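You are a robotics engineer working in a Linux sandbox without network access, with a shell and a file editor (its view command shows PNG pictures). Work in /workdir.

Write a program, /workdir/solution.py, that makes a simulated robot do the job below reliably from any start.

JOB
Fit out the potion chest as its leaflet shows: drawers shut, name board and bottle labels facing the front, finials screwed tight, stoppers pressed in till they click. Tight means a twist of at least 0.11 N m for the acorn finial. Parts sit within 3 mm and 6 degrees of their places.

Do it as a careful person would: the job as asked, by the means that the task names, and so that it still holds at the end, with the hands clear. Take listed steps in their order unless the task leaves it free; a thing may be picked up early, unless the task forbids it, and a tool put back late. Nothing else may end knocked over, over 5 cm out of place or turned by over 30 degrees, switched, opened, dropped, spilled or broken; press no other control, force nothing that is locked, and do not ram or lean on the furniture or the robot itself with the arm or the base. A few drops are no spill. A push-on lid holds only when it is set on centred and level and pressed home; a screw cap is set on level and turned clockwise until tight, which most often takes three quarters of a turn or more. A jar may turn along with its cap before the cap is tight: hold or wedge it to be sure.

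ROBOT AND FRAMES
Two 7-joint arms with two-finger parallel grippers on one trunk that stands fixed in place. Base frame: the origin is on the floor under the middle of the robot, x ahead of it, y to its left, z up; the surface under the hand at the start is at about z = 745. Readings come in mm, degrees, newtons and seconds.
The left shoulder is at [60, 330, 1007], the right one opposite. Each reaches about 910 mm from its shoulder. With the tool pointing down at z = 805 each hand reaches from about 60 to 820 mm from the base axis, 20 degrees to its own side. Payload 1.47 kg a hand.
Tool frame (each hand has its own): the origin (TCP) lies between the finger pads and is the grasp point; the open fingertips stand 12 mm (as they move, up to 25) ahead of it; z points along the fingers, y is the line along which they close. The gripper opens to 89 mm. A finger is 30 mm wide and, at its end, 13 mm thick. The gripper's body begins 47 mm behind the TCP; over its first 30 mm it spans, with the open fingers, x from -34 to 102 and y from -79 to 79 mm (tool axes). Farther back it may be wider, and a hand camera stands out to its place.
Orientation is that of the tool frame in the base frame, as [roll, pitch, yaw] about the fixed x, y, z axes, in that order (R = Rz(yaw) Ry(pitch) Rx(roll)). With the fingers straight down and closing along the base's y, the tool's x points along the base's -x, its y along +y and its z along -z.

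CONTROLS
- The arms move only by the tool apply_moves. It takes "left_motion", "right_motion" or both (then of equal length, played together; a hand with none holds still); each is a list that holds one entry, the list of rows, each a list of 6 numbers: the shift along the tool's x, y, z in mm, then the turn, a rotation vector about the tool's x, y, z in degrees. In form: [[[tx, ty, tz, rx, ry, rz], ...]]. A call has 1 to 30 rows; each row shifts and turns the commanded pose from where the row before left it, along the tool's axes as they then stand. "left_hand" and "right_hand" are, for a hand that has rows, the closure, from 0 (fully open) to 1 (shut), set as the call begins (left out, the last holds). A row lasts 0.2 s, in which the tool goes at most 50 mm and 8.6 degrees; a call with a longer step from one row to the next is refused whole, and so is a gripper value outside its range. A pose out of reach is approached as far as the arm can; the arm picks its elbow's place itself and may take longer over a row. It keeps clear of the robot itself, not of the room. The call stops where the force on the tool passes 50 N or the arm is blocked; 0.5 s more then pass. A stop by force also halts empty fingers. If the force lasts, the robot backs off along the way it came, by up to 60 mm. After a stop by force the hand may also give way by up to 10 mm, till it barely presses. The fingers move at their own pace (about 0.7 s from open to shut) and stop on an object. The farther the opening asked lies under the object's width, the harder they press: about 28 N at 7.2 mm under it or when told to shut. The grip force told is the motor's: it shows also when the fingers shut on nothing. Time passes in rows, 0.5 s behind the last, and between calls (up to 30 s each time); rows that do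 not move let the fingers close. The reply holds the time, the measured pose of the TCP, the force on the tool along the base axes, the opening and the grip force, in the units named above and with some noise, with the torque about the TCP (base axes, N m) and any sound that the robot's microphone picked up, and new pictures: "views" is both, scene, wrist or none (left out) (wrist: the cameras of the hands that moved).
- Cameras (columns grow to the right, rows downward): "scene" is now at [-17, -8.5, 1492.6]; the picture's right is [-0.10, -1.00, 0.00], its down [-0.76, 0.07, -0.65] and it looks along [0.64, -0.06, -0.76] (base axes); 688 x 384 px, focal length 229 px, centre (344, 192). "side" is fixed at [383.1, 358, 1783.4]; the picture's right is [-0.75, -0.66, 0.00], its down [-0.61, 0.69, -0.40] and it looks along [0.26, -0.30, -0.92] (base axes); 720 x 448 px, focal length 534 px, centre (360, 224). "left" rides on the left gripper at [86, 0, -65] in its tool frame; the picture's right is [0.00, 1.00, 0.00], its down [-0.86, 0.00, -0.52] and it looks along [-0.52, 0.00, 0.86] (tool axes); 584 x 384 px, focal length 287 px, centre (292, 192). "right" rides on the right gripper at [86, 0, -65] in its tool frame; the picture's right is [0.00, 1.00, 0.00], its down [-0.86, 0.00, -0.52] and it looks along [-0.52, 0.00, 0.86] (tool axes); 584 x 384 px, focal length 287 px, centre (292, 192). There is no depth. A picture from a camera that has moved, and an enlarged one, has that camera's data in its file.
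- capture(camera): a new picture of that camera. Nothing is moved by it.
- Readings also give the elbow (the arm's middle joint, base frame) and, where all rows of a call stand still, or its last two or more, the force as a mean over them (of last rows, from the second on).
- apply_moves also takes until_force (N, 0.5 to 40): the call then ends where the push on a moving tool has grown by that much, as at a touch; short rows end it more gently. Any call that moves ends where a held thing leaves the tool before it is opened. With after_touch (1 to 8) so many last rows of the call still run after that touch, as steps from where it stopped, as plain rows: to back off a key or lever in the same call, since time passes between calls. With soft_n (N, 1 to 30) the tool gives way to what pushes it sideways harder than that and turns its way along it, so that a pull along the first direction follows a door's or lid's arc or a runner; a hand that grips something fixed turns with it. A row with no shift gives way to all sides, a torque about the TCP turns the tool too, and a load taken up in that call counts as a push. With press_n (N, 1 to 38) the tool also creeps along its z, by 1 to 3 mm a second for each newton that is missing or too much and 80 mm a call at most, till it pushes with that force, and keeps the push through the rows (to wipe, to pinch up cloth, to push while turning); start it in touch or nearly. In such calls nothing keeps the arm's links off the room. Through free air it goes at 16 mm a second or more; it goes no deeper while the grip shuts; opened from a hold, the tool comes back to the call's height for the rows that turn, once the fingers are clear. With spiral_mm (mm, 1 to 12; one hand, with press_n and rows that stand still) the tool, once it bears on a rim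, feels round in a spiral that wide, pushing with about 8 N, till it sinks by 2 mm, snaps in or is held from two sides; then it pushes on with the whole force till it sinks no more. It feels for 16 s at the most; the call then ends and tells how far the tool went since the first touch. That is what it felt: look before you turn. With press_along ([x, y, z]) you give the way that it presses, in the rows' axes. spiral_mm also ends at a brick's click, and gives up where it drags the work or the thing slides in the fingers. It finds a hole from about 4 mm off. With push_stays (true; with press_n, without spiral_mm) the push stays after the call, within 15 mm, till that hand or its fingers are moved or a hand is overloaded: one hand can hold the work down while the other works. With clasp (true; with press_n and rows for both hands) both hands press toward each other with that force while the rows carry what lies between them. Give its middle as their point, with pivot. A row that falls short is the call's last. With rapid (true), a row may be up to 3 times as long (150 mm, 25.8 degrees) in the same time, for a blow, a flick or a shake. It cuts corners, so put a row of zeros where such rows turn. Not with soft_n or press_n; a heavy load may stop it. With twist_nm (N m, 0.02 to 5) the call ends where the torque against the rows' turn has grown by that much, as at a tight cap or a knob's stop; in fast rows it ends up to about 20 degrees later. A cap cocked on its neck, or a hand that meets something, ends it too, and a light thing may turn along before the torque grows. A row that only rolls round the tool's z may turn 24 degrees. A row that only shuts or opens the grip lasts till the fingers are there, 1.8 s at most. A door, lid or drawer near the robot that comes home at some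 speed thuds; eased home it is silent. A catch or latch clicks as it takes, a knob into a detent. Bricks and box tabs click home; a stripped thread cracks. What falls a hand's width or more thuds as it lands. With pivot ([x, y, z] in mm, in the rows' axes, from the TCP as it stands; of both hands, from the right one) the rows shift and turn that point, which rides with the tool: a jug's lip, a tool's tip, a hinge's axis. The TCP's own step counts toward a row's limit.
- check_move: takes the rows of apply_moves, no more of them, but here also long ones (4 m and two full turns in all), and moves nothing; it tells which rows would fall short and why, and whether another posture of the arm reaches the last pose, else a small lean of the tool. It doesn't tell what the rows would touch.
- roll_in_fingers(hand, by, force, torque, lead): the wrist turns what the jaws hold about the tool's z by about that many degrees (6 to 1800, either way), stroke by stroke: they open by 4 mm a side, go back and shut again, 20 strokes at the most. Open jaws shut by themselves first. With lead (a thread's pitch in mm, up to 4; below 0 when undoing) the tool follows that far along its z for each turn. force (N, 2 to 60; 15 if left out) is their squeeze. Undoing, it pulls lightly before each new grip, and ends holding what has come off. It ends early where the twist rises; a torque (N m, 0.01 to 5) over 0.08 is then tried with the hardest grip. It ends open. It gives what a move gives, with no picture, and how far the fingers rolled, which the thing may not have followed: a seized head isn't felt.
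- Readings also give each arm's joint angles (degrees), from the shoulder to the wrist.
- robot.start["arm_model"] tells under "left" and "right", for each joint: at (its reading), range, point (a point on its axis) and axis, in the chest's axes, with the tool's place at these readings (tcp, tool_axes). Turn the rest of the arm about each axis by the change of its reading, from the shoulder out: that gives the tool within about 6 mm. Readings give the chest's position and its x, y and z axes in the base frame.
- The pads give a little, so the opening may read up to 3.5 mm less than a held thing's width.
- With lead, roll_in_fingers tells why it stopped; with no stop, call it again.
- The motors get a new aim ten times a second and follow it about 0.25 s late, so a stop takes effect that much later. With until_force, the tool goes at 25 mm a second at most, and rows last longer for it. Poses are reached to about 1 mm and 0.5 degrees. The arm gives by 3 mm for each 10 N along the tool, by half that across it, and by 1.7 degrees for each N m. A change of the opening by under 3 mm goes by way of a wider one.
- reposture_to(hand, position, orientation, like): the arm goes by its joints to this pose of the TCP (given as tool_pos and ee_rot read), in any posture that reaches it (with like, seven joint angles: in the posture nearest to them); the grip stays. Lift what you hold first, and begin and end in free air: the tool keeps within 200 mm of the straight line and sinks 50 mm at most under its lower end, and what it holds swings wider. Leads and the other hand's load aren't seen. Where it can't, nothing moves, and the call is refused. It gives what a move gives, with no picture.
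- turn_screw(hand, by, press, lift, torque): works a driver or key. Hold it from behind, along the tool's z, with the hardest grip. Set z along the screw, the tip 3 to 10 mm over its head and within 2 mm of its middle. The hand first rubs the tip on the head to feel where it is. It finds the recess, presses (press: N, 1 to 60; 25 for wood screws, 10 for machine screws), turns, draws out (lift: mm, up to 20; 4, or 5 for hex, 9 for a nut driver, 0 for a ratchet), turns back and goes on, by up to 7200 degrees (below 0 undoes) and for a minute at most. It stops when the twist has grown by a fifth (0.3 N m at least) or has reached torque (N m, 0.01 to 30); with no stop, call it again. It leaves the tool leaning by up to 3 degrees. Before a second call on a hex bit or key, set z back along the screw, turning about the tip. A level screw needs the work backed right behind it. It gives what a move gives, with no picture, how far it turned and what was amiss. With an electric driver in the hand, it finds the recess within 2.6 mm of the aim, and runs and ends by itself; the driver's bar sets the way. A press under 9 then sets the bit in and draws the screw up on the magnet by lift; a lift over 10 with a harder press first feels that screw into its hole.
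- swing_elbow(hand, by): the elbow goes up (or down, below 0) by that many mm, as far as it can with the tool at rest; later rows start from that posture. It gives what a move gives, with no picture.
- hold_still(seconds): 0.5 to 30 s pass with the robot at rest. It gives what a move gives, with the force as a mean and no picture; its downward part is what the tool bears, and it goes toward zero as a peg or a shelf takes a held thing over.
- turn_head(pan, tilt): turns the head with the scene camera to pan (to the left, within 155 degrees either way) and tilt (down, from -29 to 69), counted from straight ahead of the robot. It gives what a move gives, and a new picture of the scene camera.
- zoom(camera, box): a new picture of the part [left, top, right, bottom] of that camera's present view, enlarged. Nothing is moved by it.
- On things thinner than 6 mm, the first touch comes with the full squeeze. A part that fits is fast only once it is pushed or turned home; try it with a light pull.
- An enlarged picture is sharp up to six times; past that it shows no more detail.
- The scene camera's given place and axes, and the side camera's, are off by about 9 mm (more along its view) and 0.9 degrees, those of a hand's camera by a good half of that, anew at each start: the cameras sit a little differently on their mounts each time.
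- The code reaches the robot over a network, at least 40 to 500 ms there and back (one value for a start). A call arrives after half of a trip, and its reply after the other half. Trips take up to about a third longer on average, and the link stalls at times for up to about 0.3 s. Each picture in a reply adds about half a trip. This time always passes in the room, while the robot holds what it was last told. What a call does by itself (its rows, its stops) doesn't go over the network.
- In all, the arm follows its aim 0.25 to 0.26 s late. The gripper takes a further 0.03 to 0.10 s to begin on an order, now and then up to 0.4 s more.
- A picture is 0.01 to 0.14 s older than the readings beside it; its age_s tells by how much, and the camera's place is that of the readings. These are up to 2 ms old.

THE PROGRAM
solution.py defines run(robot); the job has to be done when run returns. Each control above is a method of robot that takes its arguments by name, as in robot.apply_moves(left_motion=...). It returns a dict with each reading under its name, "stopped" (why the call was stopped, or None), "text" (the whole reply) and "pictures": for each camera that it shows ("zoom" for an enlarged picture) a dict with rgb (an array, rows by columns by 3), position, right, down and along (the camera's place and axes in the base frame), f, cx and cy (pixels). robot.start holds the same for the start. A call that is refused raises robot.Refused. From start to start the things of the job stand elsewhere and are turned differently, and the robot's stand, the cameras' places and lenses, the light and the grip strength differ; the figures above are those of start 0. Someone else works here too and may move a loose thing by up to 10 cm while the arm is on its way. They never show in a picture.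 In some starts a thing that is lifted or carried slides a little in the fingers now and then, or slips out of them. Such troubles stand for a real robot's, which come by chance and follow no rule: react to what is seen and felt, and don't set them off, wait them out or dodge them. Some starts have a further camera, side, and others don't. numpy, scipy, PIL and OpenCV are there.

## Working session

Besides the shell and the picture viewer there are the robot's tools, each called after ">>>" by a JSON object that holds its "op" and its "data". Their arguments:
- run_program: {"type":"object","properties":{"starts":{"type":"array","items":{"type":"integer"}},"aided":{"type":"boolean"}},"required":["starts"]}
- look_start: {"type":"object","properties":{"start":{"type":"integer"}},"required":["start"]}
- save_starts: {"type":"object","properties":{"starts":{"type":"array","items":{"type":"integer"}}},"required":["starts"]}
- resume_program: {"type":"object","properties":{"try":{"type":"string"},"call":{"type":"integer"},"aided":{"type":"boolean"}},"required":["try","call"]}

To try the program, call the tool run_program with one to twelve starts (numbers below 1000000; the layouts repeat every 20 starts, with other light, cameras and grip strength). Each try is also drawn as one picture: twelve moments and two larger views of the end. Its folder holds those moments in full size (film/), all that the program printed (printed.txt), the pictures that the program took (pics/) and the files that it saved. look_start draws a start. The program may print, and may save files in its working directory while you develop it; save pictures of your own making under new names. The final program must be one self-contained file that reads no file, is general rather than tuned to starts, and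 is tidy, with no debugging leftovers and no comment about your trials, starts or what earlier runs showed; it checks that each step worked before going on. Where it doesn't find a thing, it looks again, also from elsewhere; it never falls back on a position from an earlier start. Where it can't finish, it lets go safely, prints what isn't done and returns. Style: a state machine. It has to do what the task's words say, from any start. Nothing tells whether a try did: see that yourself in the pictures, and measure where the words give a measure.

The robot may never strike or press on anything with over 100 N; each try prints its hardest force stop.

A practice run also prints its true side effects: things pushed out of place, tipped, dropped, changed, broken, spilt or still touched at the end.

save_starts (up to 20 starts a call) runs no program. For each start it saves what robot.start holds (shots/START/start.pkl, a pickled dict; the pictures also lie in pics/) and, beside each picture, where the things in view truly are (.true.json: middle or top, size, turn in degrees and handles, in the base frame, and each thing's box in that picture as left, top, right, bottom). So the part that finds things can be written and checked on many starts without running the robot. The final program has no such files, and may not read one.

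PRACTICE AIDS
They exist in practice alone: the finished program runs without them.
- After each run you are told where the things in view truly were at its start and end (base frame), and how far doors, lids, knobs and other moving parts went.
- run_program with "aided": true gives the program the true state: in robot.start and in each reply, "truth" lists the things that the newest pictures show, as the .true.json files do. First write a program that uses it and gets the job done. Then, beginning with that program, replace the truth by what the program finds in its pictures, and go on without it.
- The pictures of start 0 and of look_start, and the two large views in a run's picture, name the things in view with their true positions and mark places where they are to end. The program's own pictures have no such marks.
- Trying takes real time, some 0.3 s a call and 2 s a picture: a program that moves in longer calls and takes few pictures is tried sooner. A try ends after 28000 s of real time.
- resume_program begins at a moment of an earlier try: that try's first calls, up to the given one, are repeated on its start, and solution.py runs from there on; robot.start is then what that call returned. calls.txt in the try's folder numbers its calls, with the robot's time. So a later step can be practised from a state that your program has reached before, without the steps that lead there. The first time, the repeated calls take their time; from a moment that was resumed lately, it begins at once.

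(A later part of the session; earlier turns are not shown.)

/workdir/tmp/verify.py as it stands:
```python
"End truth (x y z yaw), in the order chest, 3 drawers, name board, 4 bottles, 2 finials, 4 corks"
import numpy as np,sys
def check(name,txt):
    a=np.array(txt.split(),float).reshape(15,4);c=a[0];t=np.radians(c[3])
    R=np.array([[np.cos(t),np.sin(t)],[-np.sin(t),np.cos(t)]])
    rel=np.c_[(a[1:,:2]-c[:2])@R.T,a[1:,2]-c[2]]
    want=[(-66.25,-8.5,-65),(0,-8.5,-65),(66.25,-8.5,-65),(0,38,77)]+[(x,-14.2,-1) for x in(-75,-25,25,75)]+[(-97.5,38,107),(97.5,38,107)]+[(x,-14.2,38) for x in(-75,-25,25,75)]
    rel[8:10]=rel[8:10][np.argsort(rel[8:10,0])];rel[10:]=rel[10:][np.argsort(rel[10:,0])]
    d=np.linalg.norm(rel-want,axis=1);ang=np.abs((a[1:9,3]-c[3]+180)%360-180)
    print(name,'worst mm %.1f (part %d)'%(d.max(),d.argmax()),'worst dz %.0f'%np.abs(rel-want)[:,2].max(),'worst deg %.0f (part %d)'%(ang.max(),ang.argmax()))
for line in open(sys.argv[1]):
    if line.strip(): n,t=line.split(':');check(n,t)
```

>>> {"op": "run_program", "data": {"starts": [318,302,306,307,301,304,308,310,313,316,317,319], "aided": false}}

```text
start 318: the program ran to its end; ended at 1382 s after 525 calls; force stops 0; side effects: none; picture: runs/049_start318/film.png
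truly, at the start (base frame, mm): potion chest middle [622.0, -79.0, 854.0], turned 161.0 degrees; pink chest drawer middle [429.0, 199.0, 773.0], turned -91.0 degrees; cream chest drawer middle [428.0, 104.0, 773.0], turned -91.0 degrees; blue chest drawer middle [429.0, 294.0, 773.0], turned -91.0 degrees; potions name board middle [661.0, 192.0, 783.0], turned -91.0 degrees; purple potion bottle middle [561.0, 223.0, 789.0], turned -66.0 degrees; teal potion bottle middle [586.0, 153.0, 789.0], turned -121.0 degrees; orange potion bottle middle [587.0, 293.0, 789.0], turned -106.0 degrees; red potion bottle middle [521.0, 143.0, 789.0], turned -71.0 degrees; acorn finial middle [575.0, 57.0, 770.0], turned -147.0 degrees; acorn finial middle [644.0, 62.0, 770.0], turned 86.0 degrees; cork stopper middle [389.0, -6.0, 770.0], turned 89.0 degrees; cork stopper middle [389.0, -66.0, 770.0], turned 89.0 degrees; cork stopper middle [388.0, -126.0, 770.0], turned 89.0 degrees; cork stopper middle [387.0, -186.0, 770.0], turned 89.0 degrees; chest project board middle [525.0, 43.0, 755.0], turned -91.0 degrees
truly, at the end (base frame, mm): potion chest middle [581.0, -116.0, 854.0], turned -92.0 degrees; pink chest drawer middle [574.0, -49.0, 789.0], turned -92.0 degrees; cream chest drawer middle [572.0, -115.0, 789.0], turned -92.0 degrees; blue chest drawer middle [570.0, -181.0, 789.0], turned -92.0 degrees; potions name board middle [619.0, -117.0, 931.0], turned -92.0 degrees; purple potion bottle middle [569.0, -41.0, 853.0], turned -93.0 degrees; teal potion bottle middle [567.0, -90.0, 853.0], turned -92.0 degrees; orange potion bottle middle [565.0, -140.0, 853.0], turned -91.0 degrees; red potion bottle middle [564.0, -190.0, 853.0], turned -92.0 degrees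; acorn finial middle [615.0, -214.0, 961.0], turned -156.0 degrees; acorn finial middle [622.0, -20.0, 961.0], turned -32.0 degrees; cork stopper middle [567.0, -90.0, 892.0], turned -151.0 degrees; cork stopper middle [565.0, -140.0, 892.0], turned -155.0 degrees; cork stopper middle [569.0, -41.0, 892.0], turned -134.0 degrees; cork stopper middle [564.0, -190.0, 892.0], turned -146.0 degrees; folded green t-shirt middle [507.0, 505.0, 776.0], turned -89.0 degrees
grasp: the cream drawer is not between the fingers
the chest is fitted out

start 302: the program ran to its end; ended at 1563 s after 721 calls; force stops 0; side effects: none; picture: runs/049_start302/film.png
truly, at the start (base frame, mm): potion chest middle [517.0, -213.0, 854.0], turned 116.0 degrees; pink chest drawer middle [302.0, 90.0, 773.0], turned -90.0 degrees; cream chest drawer middle [302.0, -5.0, 773.0], turned -90.0 degrees; blue chest drawer middle [302.0, 185.0, 773.0], turned -90.0 degrees; potions name board middle [534.0, 86.0, 783.0], turned -90.0 degrees; purple potion bottle middle [442.0, 123.0, 789.0], turned -15.0 degrees; teal potion bottle middle [459.0, 45.0, 789.0], turned -120.0 degrees; orange potion bottle middle [459.0, 185.0, 789.0], turned -105.0 degrees; red potion bottle middle [394.0, 35.0, 789.0], turned -70.0 degrees; acorn finial middle [429.0, -35.0, 770.0], turned 90.0 degrees; acorn finial middle [504.0, -34.0, 770.0], turned 90.0 degrees; cork stopper middle [264.0, -115.0, 770.0], turned 90.0 degrees; cork stopper middle [264.0, -175.0, 770.0], turned 90.0 degrees; cork stopper middle [264.0, -235.0, 770.0], turned 90.0 degrees; cork stopper middle [264.0, -295.0, 770.0], turned 90.0 degrees; chest project board middle [399.0, -65.0, 755.0], turned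 -90.0 degrees
truly, at the end (base frame, mm): potion chest middle [504.0, -211.0, 854.0], turned -94.0 degrees; pink chest drawer middle [500.0, -144.0, 789.0], turned -94.0 degrees; cream chest drawer middle [496.0, -210.0, 789.0], turned -94.0 degrees; blue chest drawer middle [492.0, -276.0, 789.0], turned -94.0 degrees; potions name board middle [543.0, -213.0, 931.0], turned -94.0 degrees; purple potion bottle middle [495.0, -136.0, 853.0], turned -94.0 degrees; teal potion bottle middle [491.0, -185.0, 853.0], turned -95.0 degrees; orange potion bottle middle [488.0, -235.0, 853.0], turned -92.0 degrees; red potion bottle middle [486.0, -284.0, 853.0], turned -93.0 degrees; acorn finial middle [549.0, -116.0, 961.0], turned 89.0 degrees; acorn finial middle [536.0, -310.0, 961.0], turned -179.0 degrees; cork stopper middle [495.0, -136.0, 892.0], turned -170.0 degrees; cork stopper middle [489.0, -235.0, 892.0], turned -172.0 degrees; cork stopper middle [486.0, -284.0, 892.0], turned -108.0 degrees; cork stopper middle [491.0, -185.0, 892.0], turned -148.0 degrees; purple t-shirt middle [431.0, -538.0, 783.0]
insert: the right finial does not go in
insert: the right finial does not go in
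align: the red bottle's stopper slipped out of the fingers
the chest is fitted out

start 306: the program ran to its end; ended at 1337 s after 531 calls; force stops 0; side effects: none; picture: runs/049_start306/film.png
truly, at the start (base frame, mm): potion chest middle [580.0, -139.0, 854.0], turned 5.0 degrees; pink chest drawer middle [369.0, 165.0, 773.0], turned -90.0 degrees; cream chest drawer middle [369.0, 70.0, 773.0], turned -90.0 degrees; blue chest drawer middle [369.0, 260.0, 773.0], turned -90.0 degrees; potions name board middle [602.0, 160.0, 783.0], turned -90.0 degrees; purple potion bottle middle [495.0, 175.0, 789.0], turned 68.0 degrees; teal potion bottle middle [527.0, 120.0, 789.0], turned -120.0 degrees; orange potion bottle middle [527.0, 260.0, 789.0], turned -105.0 degrees; red potion bottle middle [462.0, 110.0, 789.0], turned -70.0 degrees; acorn finial middle [497.0, 40.0, 770.0], turned 90.0 degrees; acorn finial middle [560.0, 35.0, 770.0], turned -4.0 degrees; cork stopper middle [332.0, -40.0, 770.0], turned 90.0 degrees; cork stopper middle [332.0, -100.0, 770.0], turned 90.0 degrees; cork stopper middle [332.0, -160.0, 770.0], turned 90.0 degrees; cork stopper middle [332.0, -220.0, 770.0], turned 90.0 degrees; chest project board middle [467.0, 10.0, 755.0], turned -90.0 degrees
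truly, at the end (base frame, mm): potion chest middle [571.0, -151.0, 854.0], turned -89.0 degrees; pink chest drawer middle [562.0, -84.0, 789.0], turned -89.0 degrees; cream chest drawer middle [563.0, -151.0, 789.0], turned -89.0 degrees; blue chest drawer middle [564.0, -217.0, 789.0], turned -89.0 degrees; potions name board middle [610.0, -150.0, 931.0], turned -89.0 degrees; purple potion bottle middle [556.0, -76.0, 853.0], turned -89.0 degrees; teal potion bottle middle [556.0, -126.0, 853.0], turned -89.0 degrees; orange potion bottle middle [558.0, -176.0, 853.0], turned -86.0 degrees; red potion bottle middle [558.0, -226.0, 853.0], turned -89.0 degrees; acorn finial middle [608.0, -53.0, 961.0], turned 105.0 degrees; acorn finial middle [611.0, -248.0, 961.0], turned -6.0 degrees; cork stopper middle [558.0, -176.0, 892.0], turned 170.0 degrees; cork stopper middle [558.0, -226.0, 892.0], turned -156.0 degrees; cork stopper middle [556.0, -76.0, 892.0], turned -134.0 degrees; cork stopper middle [556.0, -126.0, 892.0], turned -129.0 degrees; folded green t-shirt middle [457.0, 455.0, 776.0], turned -89.0 degrees
grasp: the fingers did not shut on the pink drawer as they should
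the chest is fitted out

start 307: the program ran to its end; ended at 1436 s after 505 calls; force stops 0; side effects: none; picture: runs/049_start307/film.png
truly, at the start (base frame, mm): potion chest middle [571.0, -238.0, 854.0], turned 163.0 degrees; pink chest drawer middle [378.0, 42.0, 773.0], turned -92.0 degrees; cream chest drawer middle [376.0, -67.0, 773.0], turned 104.0 degrees; blue chest drawer middle [394.0, 123.0, 773.0], turned -76.0 degrees; potions name board middle [611.0, 29.0, 783.0], turned -92.0 degrees; purple potion bottle middle [512.0, 63.0, 789.0], turned -67.0 degrees; teal potion bottle middle [534.0, -8.0, 789.0], turned -122.0 degrees; orange potion bottle middle [539.0, 132.0, 789.0], turned -107.0 degrees; red potion bottle middle [469.0, -16.0, 789.0], turned -72.0 degrees; acorn finial middle [511.0, -79.0, 770.0], turned 126.0 degrees; acorn finial middle [576.0, -90.0, 770.0], turned 88.0 degrees; cork stopper middle [333.0, -161.0, 770.0], turned 88.0 degrees; cork stopper middle [331.0, -221.0, 770.0], turned 88.0 degrees; cork stopper middle [329.0, -281.0, 770.0], turned 88.0 degrees; cork stopper middle [327.0, -341.0, 770.0], turned 88.0 degrees; chest project board middle [470.0, -116.0, 755.0], turned -92.0 degrees
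truly, at the end (base frame, mm): potion chest middle [541.0, -259.0, 854.0], turned -107.0 degrees; pink chest drawer middle [552.0, -193.0, 789.0], turned -107.0 degrees; cream chest drawer middle [532.0, -257.0, 789.0], turned -107.0 degrees; blue chest drawer middle [512.0, -320.0, 789.0], turned -108.0 degrees; potions name board middle [577.0, -271.0, 931.0], turned -107.0 degrees; purple potion bottle middle [549.0, -183.0, 853.0], turned -108.0 degrees; teal potion bottle middle [534.0, -231.0, 853.0], turned -107.0 degrees; orange potion bottle middle [519.0, -278.0, 853.0], turned -107.0 degrees; red potion bottle middle [504.0, -326.0, 853.0], turned -108.0 degrees; acorn finial middle [606.0, -178.0, 961.0], turned 111.0 degrees; acorn finial middle [548.0, -364.0, 961.0], turned 93.0 degrees; cork stopper middle [549.0, -183.0, 892.0], turned -148.0 degrees; cork stopper middle [519.0, -278.0, 892.0], turned -154.0 degrees; cork stopper middle [534.0, -231.0, 892.0], turned -119.0 degrees; cork stopper middle [504.0, -326.0, 892.0], turned -131.0 degrees; sign letter a middle [337.0, 547.0, 751.0], turned -70.0 degrees
the chest is fitted out

start 301: the program ran to its end; ended at 1520 s after 537 calls; force stops 0; side effects: none; picture: runs/049_start301/film.png
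truly, at the start (base frame, mm): potion chest middle [514.0, -278.0, 854.0], turned -90.0 degrees; pink chest drawer middle [315.0, 18.0, 773.0], turned -90.0 degrees; cream chest drawer middle [315.0, -77.0, 773.0], turned -90.0 degrees; blue chest drawer middle [316.0, 113.0, 773.0], turned -90.0 degrees; potions name board middle [548.0, 12.0, 783.0], turned -90.0 degrees; purple potion bottle middle [448.0, 42.0, 789.0], turned -65.0 degrees; teal potion bottle middle [490.0, -37.0, 789.0], turned 173.0 degrees; orange potion bottle middle [489.0, 104.0, 789.0], turned -65.0 degrees; red potion bottle middle [407.0, -37.0, 789.0], turned -70.0 degrees; acorn finial middle [462.0, -111.0, 770.0], turned 153.0 degrees; acorn finial middle [517.0, -108.0, 770.0], turned 90.0 degrees; cork stopper middle [276.0, -186.0, 770.0], turned 90.0 degrees; cork stopper middle [276.0, -246.0, 770.0], turned 90.0 degrees; cork stopper middle [276.0, -306.0, 770.0], turned 90.0 degrees; cork stopper middle [275.0, -366.0, 770.0], turned 90.0 degrees; chest project board middle [412.0, -137.0, 755.0], turned -90.0 degrees
truly, at the end (base frame, mm): potion chest middle [514.0, -277.0, 854.0], turned -90.0 degrees; pink chest drawer middle [506.0, -211.0, 789.0], turned -90.0 degrees; cream chest drawer middle [506.0, -277.0, 789.0], turned -90.0 degrees; blue chest drawer middle [506.0, -343.0, 789.0], turned -90.0 degrees; potions name board middle [553.0, -278.0, 931.0], turned -90.0 degrees; purple potion bottle middle [500.0, -202.0, 853.0], turned -91.0 degrees; teal potion bottle middle [500.0, -252.0, 853.0], turned -90.0 degrees; orange potion bottle middle [500.0, -302.0, 853.0], turned -89.0 degrees; red potion bottle middle [500.0, -352.0, 853.0], turned -91.0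 degrees; acorn finial middle [552.0, -180.0, 961.0], turned 140.0 degrees; acorn finial middle [553.0, -375.0, 961.0], turned 7.0 degrees; cork stopper middle [500.0, -202.0, 892.0], turned -137.0 degrees; cork stopper middle [500.0, -252.0, 892.0], turned -122.0 degrees; cork stopper middle [500.0, -302.0, 892.0], turned -141.0 degrees; cork stopper middle [500.0, -352.0, 892.0], turned -109.0 degrees; half moon middle [372.0, 503.0, 751.0], turned -65.0 degrees
align: the right finial slipped out of the fingers
lift: the teal bottle's stopper slipped out of the fingers
the chest is fitted out

start 304: the program ran to its end; ended at 1415 s after 606 calls; force stops 0; side effects: none; picture: runs/049_start304/film.png
truly, at the start (base frame, mm): potion chest middle [564.0, -204.0, 854.0], turned -89.0 degrees; pink chest drawer middle [361.0, 89.0, 773.0], turned -89.0 degrees; cream chest drawer middle [362.0, -6.0, 773.0], turned -89.0 degrees; blue chest drawer middle [360.0, 184.0, 773.0], turned -89.0 degrees; potions name board middle [593.0, 87.0, 783.0], turned -89.0 degrees; purple potion bottle middle [493.0, 116.0, 789.0], turned -64.0 degrees; teal potion bottle middle [518.0, 46.0, 789.0], turned -119.0 degrees; orange potion bottle middle [517.0, 186.0, 789.0], turned -104.0 degrees; red potion bottle middle [456.0, 48.0, 789.0], turned 29.0 degrees; acorn finial middle [489.0, -34.0, 770.0], turned 91.0 degrees; acorn finial middle [551.0, -26.0, 770.0], turned -79.0 degrees; cork stopper middle [325.0, -116.0, 770.0], turned 91.0 degrees; cork stopper middle [326.0, -176.0, 770.0], turned 91.0 degrees; cork stopper middle [326.0, -236.0, 770.0], turned 91.0 degrees; cork stopper middle [327.0, -296.0, 770.0], turned 91.0 degrees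; chest project board middle [460.0, -65.0, 755.0], turned -89.0 degrees
truly, at the end (base frame, mm): potion chest middle [566.0, -203.0, 854.0], turned -89.0 degrees; pink chest drawer middle [556.0, -137.0, 789.0], turned -89.0 degrees; cream chest drawer middle [557.0, -203.0, 789.0], turned -89.0 degrees; blue chest drawer middle [558.0, -270.0, 789.0], turned -89.0 degrees; potions name board middle [604.0, -203.0, 931.0], turned -89.0 degrees; purple potion bottle middle [550.0, -129.0, 853.0], turned -90.0 degrees; teal potion bottle middle [551.0, -178.0, 853.0], turned -90.0 degrees; orange potion bottle middle [552.0, -228.0, 853.0], turned -86.0 degrees; red potion bottle middle [553.0, -279.0, 853.0], turned -88.0 degrees; acorn finial middle [602.0, -105.0, 961.0], turned 72.0 degrees; acorn finial middle [605.0, -300.0, 961.0], turned -82.0 degrees; cork stopper middle [550.0, -129.0, 892.0], turned -127.0 degrees; cork stopper middle [552.0, -228.0, 892.0], turned -138.0 degrees; cork stopper middle [551.0, -178.0, 892.0], turned -128.0 degrees; cork stopper middle [553.0, -279.0, 892.0], turned -107.0 degrees; purple t-shirt middle [481.0, -538.0, 783.0]
grasp: the fingers met something on their way down to the pink drawer
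insert: the purple bottle does not go in
the chest is fitted out

start 308: the program ran to its end; ended at 1442 s after 513 calls; force stops 0; side effects: none; picture: runs/049_start308/film.png
truly, at the start (base frame, mm): potion chest middle [520.0, -80.0, 854.0], turned -90.0 degrees; pink chest drawer middle [319.0, 215.0, 773.0], turned -90.0 degrees; cream chest drawer middle [319.0, 120.0, 773.0], turned -90.0 degrees; blue chest drawer middle [319.0, 310.0, 773.0], turned -90.0 degrees; potions name board middle [552.0, 210.0, 783.0], turned -90.0 degrees; purple potion bottle middle [452.0, 240.0, 789.0], turned -65.0 degrees; teal potion bottle middle [477.0, 170.0, 789.0], turned -120.0 degrees; orange potion bottle middle [477.0, 310.0, 789.0], turned -105.0 degrees; red potion bottle middle [406.0, 172.0, 789.0], turned 50.0 degrees; acorn finial middle [447.0, 90.0, 770.0], turned 90.0 degrees; acorn finial middle [509.0, 82.0, 770.0], turned 140.0 degrees; cork stopper middle [282.0, 10.0, 770.0], turned 90.0 degrees; cork stopper middle [282.0, -50.0, 770.0], turned 90.0 degrees; cork stopper middle [282.0, -110.0, 770.0], turned 90.0 degrees; cork stopper middle [282.0, -170.0, 770.0], turned 90.0 degrees; chest project board middle [417.0, 60.0, 755.0], turned -90.0 degrees
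truly, at the end (base frame, mm): potion chest middle [521.0, -80.0, 854.0], turned -91.0 degrees; pink chest drawer middle [514.0, -14.0, 789.0], turned -91.0 degrees; cream chest drawer middle [513.0, -80.0, 789.0], turned -91.0 degrees; blue chest drawer middle [512.0, -146.0, 789.0], turned -91.0 degrees; potions name board middle [559.0, -81.0, 931.0], turned -91.0 degrees; purple potion bottle middle [508.0, -6.0, 853.0], turned -92.0 degrees; teal potion bottle middle [507.0, -56.0, 853.0], turned -91.0 degrees; orange potion bottle middle [506.0, -105.0, 853.0], turned -90.0 degrees; red potion bottle middle [506.0, -155.0, 853.0], turned -91.0 degrees; acorn finial middle [561.0, 16.0, 961.0], turned 95.0 degrees; acorn finial middle [558.0, -179.0, 961.0], turned 143.0 degrees; cork stopper middle [506.0, -155.0, 892.0], turned -164.0 degrees; cork stopper middle [506.0, -105.0, 892.0], turned -173.0 degrees; cork stopper middle [507.0, -56.0, 892.0], turned -13.0 degrees; cork stopper middle [508.0, -6.0, 892.0], turned -11.0 degrees; folded green t-shirt middle [407.0, 505.0, 776.0], turned -89.0 degrees
insert: the cream drawer sticks on its way in
the chest is fitted out

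start 310: the program ran to its end; ended at 1335 s after 522 calls; force stops 0; side effects: none; picture: runs/049_start310/film.png
truly, at the start (base frame, mm): potion chest middle [675.0, -92.0, 854.0], turned -92.0 degrees; pink chest drawer middle [482.0, 208.0, 773.0], turned -92.0 degrees; cream chest drawer middle [480.0, 113.0, 773.0], turned -92.0 degrees; blue chest drawer middle [485.0, 303.0, 773.0], turned -92.0 degrees; potions name board middle [715.0, 197.0, 783.0], turned -92.0 degrees; purple potion bottle middle [615.0, 230.0, 789.0], turned -67.0 degrees; teal potion bottle middle [639.0, 159.0, 789.0], turned -122.0 degrees; orange potion bottle middle [656.0, 312.0, 789.0], turned -57.0 degrees; red potion bottle middle [573.0, 151.0, 789.0], turned -72.0 degrees; acorn finial middle [606.0, 80.0, 770.0], turned 88.0 degrees; acorn finial middle [681.0, 78.0, 770.0], turned 88.0 degrees; cork stopper middle [439.0, 4.0, 770.0], turned 88.0 degrees; cork stopper middle [438.0, -56.0, 770.0], turned 88.0 degrees; cork stopper middle [436.0, -116.0, 770.0], turned 88.0 degrees; cork stopper middle [435.0, -176.0, 770.0], turned 88.0 degrees; chest project board middle [576.0, 51.0, 755.0], turned -92.0 degrees
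truly, at the end (base frame, mm): potion chest middle [588.0, -109.0, 854.0], turned -94.0 degrees; pink chest drawer middle [584.0, -42.0, 789.0], turned -94.0 degrees; cream chest drawer middle [580.0, -108.0, 789.0], turned -94.0 degrees; blue chest drawer middle [575.0, -174.0, 789.0], turned -94.0 degrees; potions name board middle [626.0, -111.0, 931.0], turned -94.0 degrees; purple potion bottle middle [579.0, -33.0, 853.0], turned -93.0 degrees; teal potion bottle middle [575.0, -82.0, 853.0], turned -93.0 degrees; orange potion bottle middle [572.0, -133.0, 853.0], turned -95.0 degrees; red potion bottle middle [569.0, -183.0, 853.0], turned -94.0 degrees; acorn finial middle [633.0, -14.0, 961.0], turned 71.0 degrees; acorn finial middle [620.0, -208.0, 961.0], turned 154.0 degrees; cork stopper middle [575.0, -82.0, 892.0], turned -167.0 degrees; cork stopper middle [569.0, -183.0, 892.0], turned -144.0 degrees; cork stopper middle [572.0, -133.0, 892.0], turned -133.0 degrees; cork stopper middle [579.0, -33.0, 892.0], turned -134.0 degrees; folded green t-shirt middle [557.0, 506.0, 776.0], turned -89.0 degrees
the chest is fitted out

start 313: the program ran to its end; ended at 1326 s after 529 calls; force stops 0; side effects: none; picture: runs/049_start313/film.png
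truly, at the start (base frame, mm): potion chest middle [574.0, -241.0, 854.0], turned -88.0 degrees; pink chest drawer middle [365.0, 48.0, 773.0], turned -88.0 degrees; cream chest drawer middle [368.0, -47.0, 773.0], turned -88.0 degrees; blue chest drawer middle [362.0, 143.0, 773.0], turned -88.0 degrees; potions name board middle [598.0, 50.0, 783.0], turned -88.0 degrees; purple potion bottle middle [505.0, 92.0, 789.0], turned -20.0 degrees; teal potion bottle middle [524.0, 8.0, 789.0], turned -118.0 degrees; orange potion bottle middle [520.0, 148.0, 789.0], turned -103.0 degrees; red potion bottle middle [459.0, -4.0, 789.0], turned -68.0 degrees; acorn finial middle [492.0, -88.0, 770.0], turned -25.0 degrees; acorn finial middle [571.0, -71.0, 770.0], turned 92.0 degrees; cork stopper middle [333.0, -158.0, 770.0], turned 92.0 degrees; cork stopper middle [335.0, -218.0, 770.0], turned 92.0 degrees; cork stopper middle [336.0, -278.0, 770.0], turned 92.0 degrees; cork stopper middle [338.0, -338.0, 770.0], turned 92.0 degrees; chest project board middle [467.0, -104.0, 755.0], turned -88.0 degrees
truly, at the end (base frame, mm): potion chest middle [574.0, -240.0, 854.0], turned -89.0 degrees; pink chest drawer middle [564.0, -175.0, 789.0], turned -89.0 degrees; cream chest drawer middle [566.0, -240.0, 789.0], turned -89.0 degrees; blue chest drawer middle [567.0, -306.0, 789.0], turned -89.0 degrees; potions name board middle [613.0, -240.0, 931.0], turned -89.0 degrees; purple potion bottle middle [558.0, -166.0, 853.0], turned -91.0 degrees; teal potion bottle middle [559.0, -215.0, 853.0], turned -89.0 degrees; orange potion bottle middle [561.0, -266.0, 853.0], turned -88.0 degrees; red potion bottle middle [562.0, -315.0, 853.0], turned -90.0 degrees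; acorn finial middle [610.0, -142.0, 961.0], turned 160.0 degrees; acorn finial middle [615.0, -337.0, 961.0], turned -25.0 degrees; cork stopper middle [558.0, -166.0, 892.0], turned -118.0 degrees; cork stopper middle [559.0, -215.0, 892.0], turned -125.0 degrees; cork stopper middle [561.0, -266.0, 892.0], turned -113.0 degrees; cork stopper middle [562.0, -315.0, 892.0], turned -105.0 degrees; sign letter a middle [337.0, 547.0, 751.0], turned -70.0 degrees
grasp: the left finial is not between the fingers
lift: the left finial slipped out of the fingers
the chest is fitted out

start 316: the program ran to its end; ended at 1222 s after 479 calls; force stops 0; side effects: none; picture: runs/049_start316/film.png
truly, at the start (base frame, mm): potion chest middle [526.0, -155.0, 854.0], turned -90.0 degrees; pink chest drawer middle [324.0, 139.0, 773.0], turned -90.0 degrees; cream chest drawer middle [325.0, 44.0, 773.0], turned -90.0 degrees; blue chest drawer middle [324.0, 234.0, 773.0], turned -90.0 degrees; potions name board middle [557.0, 135.0, 783.0], turned -90.0 degrees; purple potion bottle middle [457.0, 165.0, 789.0], turned -65.0 degrees; teal potion bottle middle [482.0, 95.0, 789.0], turned -120.0 degrees; orange potion bottle middle [482.0, 235.0, 789.0], turned -105.0 degrees; red potion bottle middle [417.0, 85.0, 789.0], turned -70.0 degrees; acorn finial middle [454.0, -2.0, 770.0], turned 152.0 degrees; acorn finial middle [527.0, 15.0, 770.0], turned 90.0 degrees; cork stopper middle [287.0, -66.0, 770.0], turned 90.0 degrees; cork stopper middle [288.0, -126.0, 770.0], turned 90.0 degrees; cork stopper middle [288.0, -186.0, 770.0], turned 90.0 degrees; cork stopper middle [288.0, -246.0, 770.0], turned 90.0 degrees; chest project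 board middle [422.0, -15.0, 755.0], turned -90.0 degrees
truly, at the end (base frame, mm): potion chest middle [526.0, -155.0, 854.0], turned -90.0 degrees; pink chest drawer middle [518.0, -89.0, 789.0], turned -90.0 degrees; cream chest drawer middle [518.0, -155.0, 789.0], turned -90.0 degrees; blue chest drawer middle [518.0, -221.0, 789.0], turned -90.0 degrees; potions name board middle [565.0, -155.0, 931.0], turned -90.0 degrees; purple potion bottle middle [512.0, -80.0, 853.0], turned -90.0 degrees; teal potion bottle middle [512.0, -129.0, 853.0], turned -91.0 degrees; orange potion bottle middle [512.0, -179.0, 853.0], turned -89.0 degrees; red potion bottle middle [513.0, -230.0, 853.0], turned -90.0 degrees; acorn finial middle [564.0, -57.0, 961.0], turned 96.0 degrees; acorn finial middle [565.0, -252.0, 961.0], turned 39.0 degrees; cork stopper middle [513.0, -230.0, 892.0], turned -175.0 degrees; cork stopper middle [512.0, -179.0, 892.0], turned -157.0 degrees; cork stopper middle [512.0, -80.0, 892.0], turned 11.0 degrees; cork stopper middle [512.0, -129.0, 892.0], turned -115.0 degrees; purple t-shirt middle [431.0, -488.0, 783.0]
the chest is fitted out

start 317: the program ran to its end; ended at 1349 s after 493 calls; force stops 0; side effects: none; picture: runs/049_start317/film.png
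truly, at the start (base frame, mm): potion chest middle [518.0, -90.0, 854.0], turned -89.0 degrees; pink chest drawer middle [315.0, 203.0, 773.0], turned -89.0 degrees; cream chest drawer middle [315.0, 108.0, 773.0], turned -89.0 degrees; blue chest drawer middle [314.0, 298.0, 773.0], turned -89.0 degrees; potions name board middle [547.0, 200.0, 783.0], turned -89.0 degrees; purple potion bottle middle [447.0, 229.0, 789.0], turned -64.0 degrees; teal potion bottle middle [478.0, 179.0, 789.0], turned -21.0 degrees; orange potion bottle middle [482.0, 283.0, 789.0], turned 124.0 degrees; red potion bottle middle [408.0, 148.0, 789.0], turned -69.0 degrees; acorn finial middle [459.0, 74.0, 770.0], turned 151.0 degrees; acorn finial middle [518.0, 80.0, 770.0], turned 91.0 degrees; cork stopper middle [279.0, -3.0, 770.0], turned 91.0 degrees; cork stopper middle [280.0, -63.0, 770.0], turned 91.0 degrees; cork stopper middle [280.0, -123.0, 770.0], turned 91.0 degrees; cork stopper middle [281.0, -183.0, 770.0], turned 91.0 degrees; chest project board middle [413.0, 49.0, 755.0], turned -89.0 degrees
truly, at the end (base frame, mm): potion chest middle [519.0, -90.0, 854.0], turned -91.0 degrees; pink chest drawer middle [511.0, -24.0, 789.0], turned -91.0 degrees; cream chest drawer middle [511.0, -91.0, 789.0], turned -91.0 degrees; blue chest drawer middle [510.0, -157.0, 789.0], turned -91.0 degrees; potions name board middle [558.0, -90.0, 931.0], turned -91.0 degrees; purple potion bottle middle [506.0, -16.0, 853.0], turned -91.0 degrees; teal potion bottle middle [505.0, -65.0, 853.0], turned -91.0 degrees; orange potion bottle middle [504.0, -115.0, 853.0], turned -91.0 degrees; red potion bottle middle [504.0, -166.0, 853.0], turned -91.0 degrees; acorn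 finial middle [558.0, 7.0, 961.0], turned 161.0 degrees; acorn finial middle [556.0, -188.0, 961.0], turned 95.0 degrees; cork stopper middle [504.0, -166.0, 892.0], turned -164.0 degrees; cork stopper middle [505.0, -65.0, 892.0], turned -19.0 degrees; cork stopper middle [506.0, -16.0, 892.0], turned -9.0 degrees; cork stopper middle [504.0, -115.0, 892.0], turned -113.0 degrees; folded green t-shirt middle [407.0, 505.0, 776.0], turned -89.0 degrees
the chest is fitted out

start 319: the program ran to its end; ended at 1242 s after 478 calls; force stops 0; side effects: none; picture: runs/049_start319/film.png
truly, at the start (base frame, mm): potion chest middle [522.0, -202.0, 854.0], turned -89.0 degrees; pink chest drawer middle [315.0, 88.0, 773.0], turned -89.0 degrees; cream chest drawer middle [317.0, -7.0, 773.0], turned -89.0 degrees; blue chest drawer middle [334.0, 191.0, 773.0], turned 4.0 degrees; potions name board middle [547.0, 88.0, 783.0], turned -89.0 degrees; purple potion bottle middle [447.0, 116.0, 789.0], turned -64.0 degrees; teal potion bottle middle [473.0, 47.0, 789.0], turned -119.0 degrees; orange potion bottle middle [478.0, 194.0, 789.0], turned 165.0 degrees; red potion bottle middle [409.0, 35.0, 789.0], turned -69.0 degrees; acorn finial middle [445.0, -34.0, 770.0], turned 91.0 degrees; acorn finial middle [524.0, -42.0, 770.0], turned -89.0 degrees; cork stopper middle [282.0, -118.0, 770.0], turned 91.0 degrees; cork stopper middle [283.0, -178.0, 770.0], turned 91.0 degrees; cork stopper middle [285.0, -238.0, 770.0], turned 91.0 degrees; cork stopper middle [286.0, -298.0, 770.0], turned 91.0 degrees; chest project board middle [416.0, -65.0, 755.0], turned -89.0 degrees
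truly, at the end (base frame, mm): potion chest middle [510.0, -220.0, 854.0], turned -90.0 degrees; pink chest drawer middle [502.0, -154.0, 789.0], turned -90.0 degrees; cream chest drawer middle [502.0, -220.0, 789.0], turned -90.0 degrees; blue chest drawer middle [502.0, -286.0, 789.0], turned -90.0 degrees; potions name board middle [549.0, -220.0, 931.0], turned -90.0 degrees; purple potion bottle middle [496.0, -144.0, 853.0], turned -90.0 degrees; teal potion bottle middle [496.0, -195.0, 853.0], turned -92.0 degrees; orange potion bottle middle [496.0, -245.0, 853.0], turned -91.0 degrees; red potion bottle middle [496.0, -294.0, 853.0], turned -91.0 degrees; acorn finial middle [549.0, -122.0, 961.0], turned 110.0 degrees; acorn finial middle [548.0, -317.0, 961.0], turned -107.0 degrees; cork stopper middle [496.0, -245.0, 892.0], turned -161.0 degrees; cork stopper middle [496.0, -195.0, 892.0], turned -124.0 degrees; cork stopper middle [496.0, -144.0, 892.0], turned -126.0 degrees; cork stopper middle [496.0, -294.0, 892.0], turned -113.0 degrees; purple t-shirt middle [431.0, -538.0, 783.0]
the chest is fitted out
```

```bash
cd /workdir; cat > tmp/end049.txt <<'E'
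318: 581 -116 854 -92 574 -49 789 -92 572 -115 789 -92 570 -181 789 -92 619 -117 931 -92 569 -41 853 -93 567 -90 853 -92 565 -140 853 -91 564 -190 853 -92 615 -214 961 0 622 -20 961 0 567 -90 892 0 565 -140 892 0 569 -41 892 0 564 -190 892 0
302: 504 -211 854 -94 500 -144 789 -94 496 -210 789 -94 492 -276 789 -94 543 -213 931 -94 495 -136 853 -94 491 -185 853 -95 488 -235 853 -92 486 -284 853 -93 549 -116 961 0 536 -310 961 0 495 -136 892 0 489 -235 892 0 486 -284 892 0 491 -185 892 0
306: 571 -151 854 -89 562 -84 789 -89 563 -151 789 -89 564 -217 789 -89 610 -150 931 -89 556 -76 853 -89 556 -126 853 -89 558 -176 853 -86 558 -226 853 -89 608 -53 961 0 611 -248 961 0 558 -176 892 0 558 -226 892 0 556 -76 892 0 556 -126 892 0
307: 541 -259 854 -107 552 -193 789 -107 532 -257 789 -107 512 -320 789 -108 577 -271 931 -107 549 -183 853 -108 534 -231 853 -107 519 -278 853 -107 504 -326 853 -108 606 -178 961 0 548 -364 961 0 549 -183 892 0 519 -278 892 0 534 -231 892 0 504 -326 892 0
301: 514 -277 854 -90 506 -211 789 -90 506 -277 789 -90 506 -343 789 -90 553 -278 931 -90 500 -202 853 -91 500 -252 853 -90 500 -302 853 -89 500 -352 853 -91 552 -180 961 0 553 -375 961 0 500 -202 892 0 500 -252 892 0 500 -302 892 0 500 -352 892 0
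304: 566 -203 854 -89 556 -137 789 -89 557 -203 789 -89 558 -270 789 -89 604 -203 931 -89 550 -129 853 -90 551 -178 853 -90 552 -228 853 -86 553 -279 853 -88 602 -105 961 0 605 -300 961 0 550 -129 892 0 552 -228 892 0 551 -178 892 0 553 -279 892 0
308: 521 -80 854 -91 514 -14 789 -91 513 -80 789 -91 512 -146 789 -91 559 -81 931 -91 508 -6 853 -92 507 -56 853 -91 506 -105 853 -90 506 -155 853 -91 561 16 961 0 558 -179 961 0 506 -155 892 0 506 -105 892 0 507 -56 892 0 508 -6 892 0
310: 588 -109 854 -94 584 -42 789 -94 580 -108 789 -94 575 -174 789 -94 626 -111 931 -94 579 -33 853 -93 575 -82 853 -93 572 -133 853 -95 569 -183 853 -94 633 -14 961 0 620 -208 961 0 575 -82 892 0 569 -183 892 0 572 -133 892 0 579 -33 892 0
313: 574 -240 854 -89 564 -175 789 -89 566 -240 789 -89 567 -306 789 -89 613 -240 931 -89 558 -166 853 -91 559 -215 853 -89 561 -266 853 -88 562 -315 853 -90 610 -142 961 0 615 -337 961 0 558 -166 892 0 559 -215 892 0 561 -266 892 0 562 -315 892 0
316: 526 -155 854 -90 518 -89 789 -90 518 -155 789 -90 518 -221 789 -90 565 -155 931 -90 512 -80 853 -90 512 -129 853 -91 512 -179 853 -89 513 -230 853 -90 564 -57 961 0 565 -252 961 0 513 -230 892 0 512 -179 892 0 512 -80 892 0 512 -129 892 0
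317: 519 -90 854 -91 511 -24 789 -91 511 -91 789 -91 510 -157 789 -91 558 -90 931 -91 506 -16 853 -91 505 -65 853 -91 504 -115 853 -91 504 -166 853 -91 558 7 961 0 556 -188 961 0 504 -166 892 0 505 -65 892 0 506 -16 892 0 504 -115 892 0
319: 510 -220 854 -90 502 -154 789 -90 502 -220 789 -90 502 -286 789 -90 549 -220 931 -90 496 -144 853 -90 496 -195 853 -92 496 -245 853 -91 496 -294 853 -91 549 -122 961 0 548 -317 961 0 496 -245 892 0 496 -195 892 0 496 -144 892 0 496 -294 892 0
E
python tmp/verify.py tmp/end049.txt; ls runs/049_start302 runs/049_start302/film; cut -c1-100 runs/049_start302/calls.txt | awk '{print $4}' | sort | uniq -c
```

```text
318 worst mm 1.1 (part 6) worst dz 0 worst deg 1 (part 4)
302 worst mm 1.6 (part 7) worst dz 0 worst deg 2 (part 6)
306 worst mm 1.1 (part 0) worst dz 0 worst deg 3 (part 6)
307 worst mm 1.6 (part 7) worst dz 0 worst deg 1 (part 2)
301 worst mm 1.4 (part 3) worst dz 0 worst deg 1 (part 4)
304 worst mm 0.9 (part 2) worst dz 0 worst deg 3 (part 6)
308 worst mm 1.3 (part 5) worst dz 0 worst deg 1 (part 4)
310 worst mm 1.3 (part 9) worst dz 0 worst deg 1 (part 4)
313 worst mm 1.3 (part 9) worst dz 0 worst deg 2 (part 4)
316 worst mm 1.2 (part 7) worst dz 0 worst deg 1 (part 5)
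317 worst mm 1.4 (part 7) worst dz 0 worst deg 0 (part 0)
319 worst mm 1.1 (part 8) worst dz 0 worst deg 2 (part 5)
runs/049_start302:
calls.txt
film
film.png
pics
printed.txt
solution.py

runs/049_start302/film:
00_0s.png
01_52s.png
02_88s.png
03_168s.png
04_242s.png
05_348s.png
06_491s.png
07_707s.png
08_918s.png
09_1158s.png
10_1355s.png
11_1563s.png
    583 apply_moves
    122 reposture_to
      8 roll_in_fingers
      4 turn_head
      4 zoom
```

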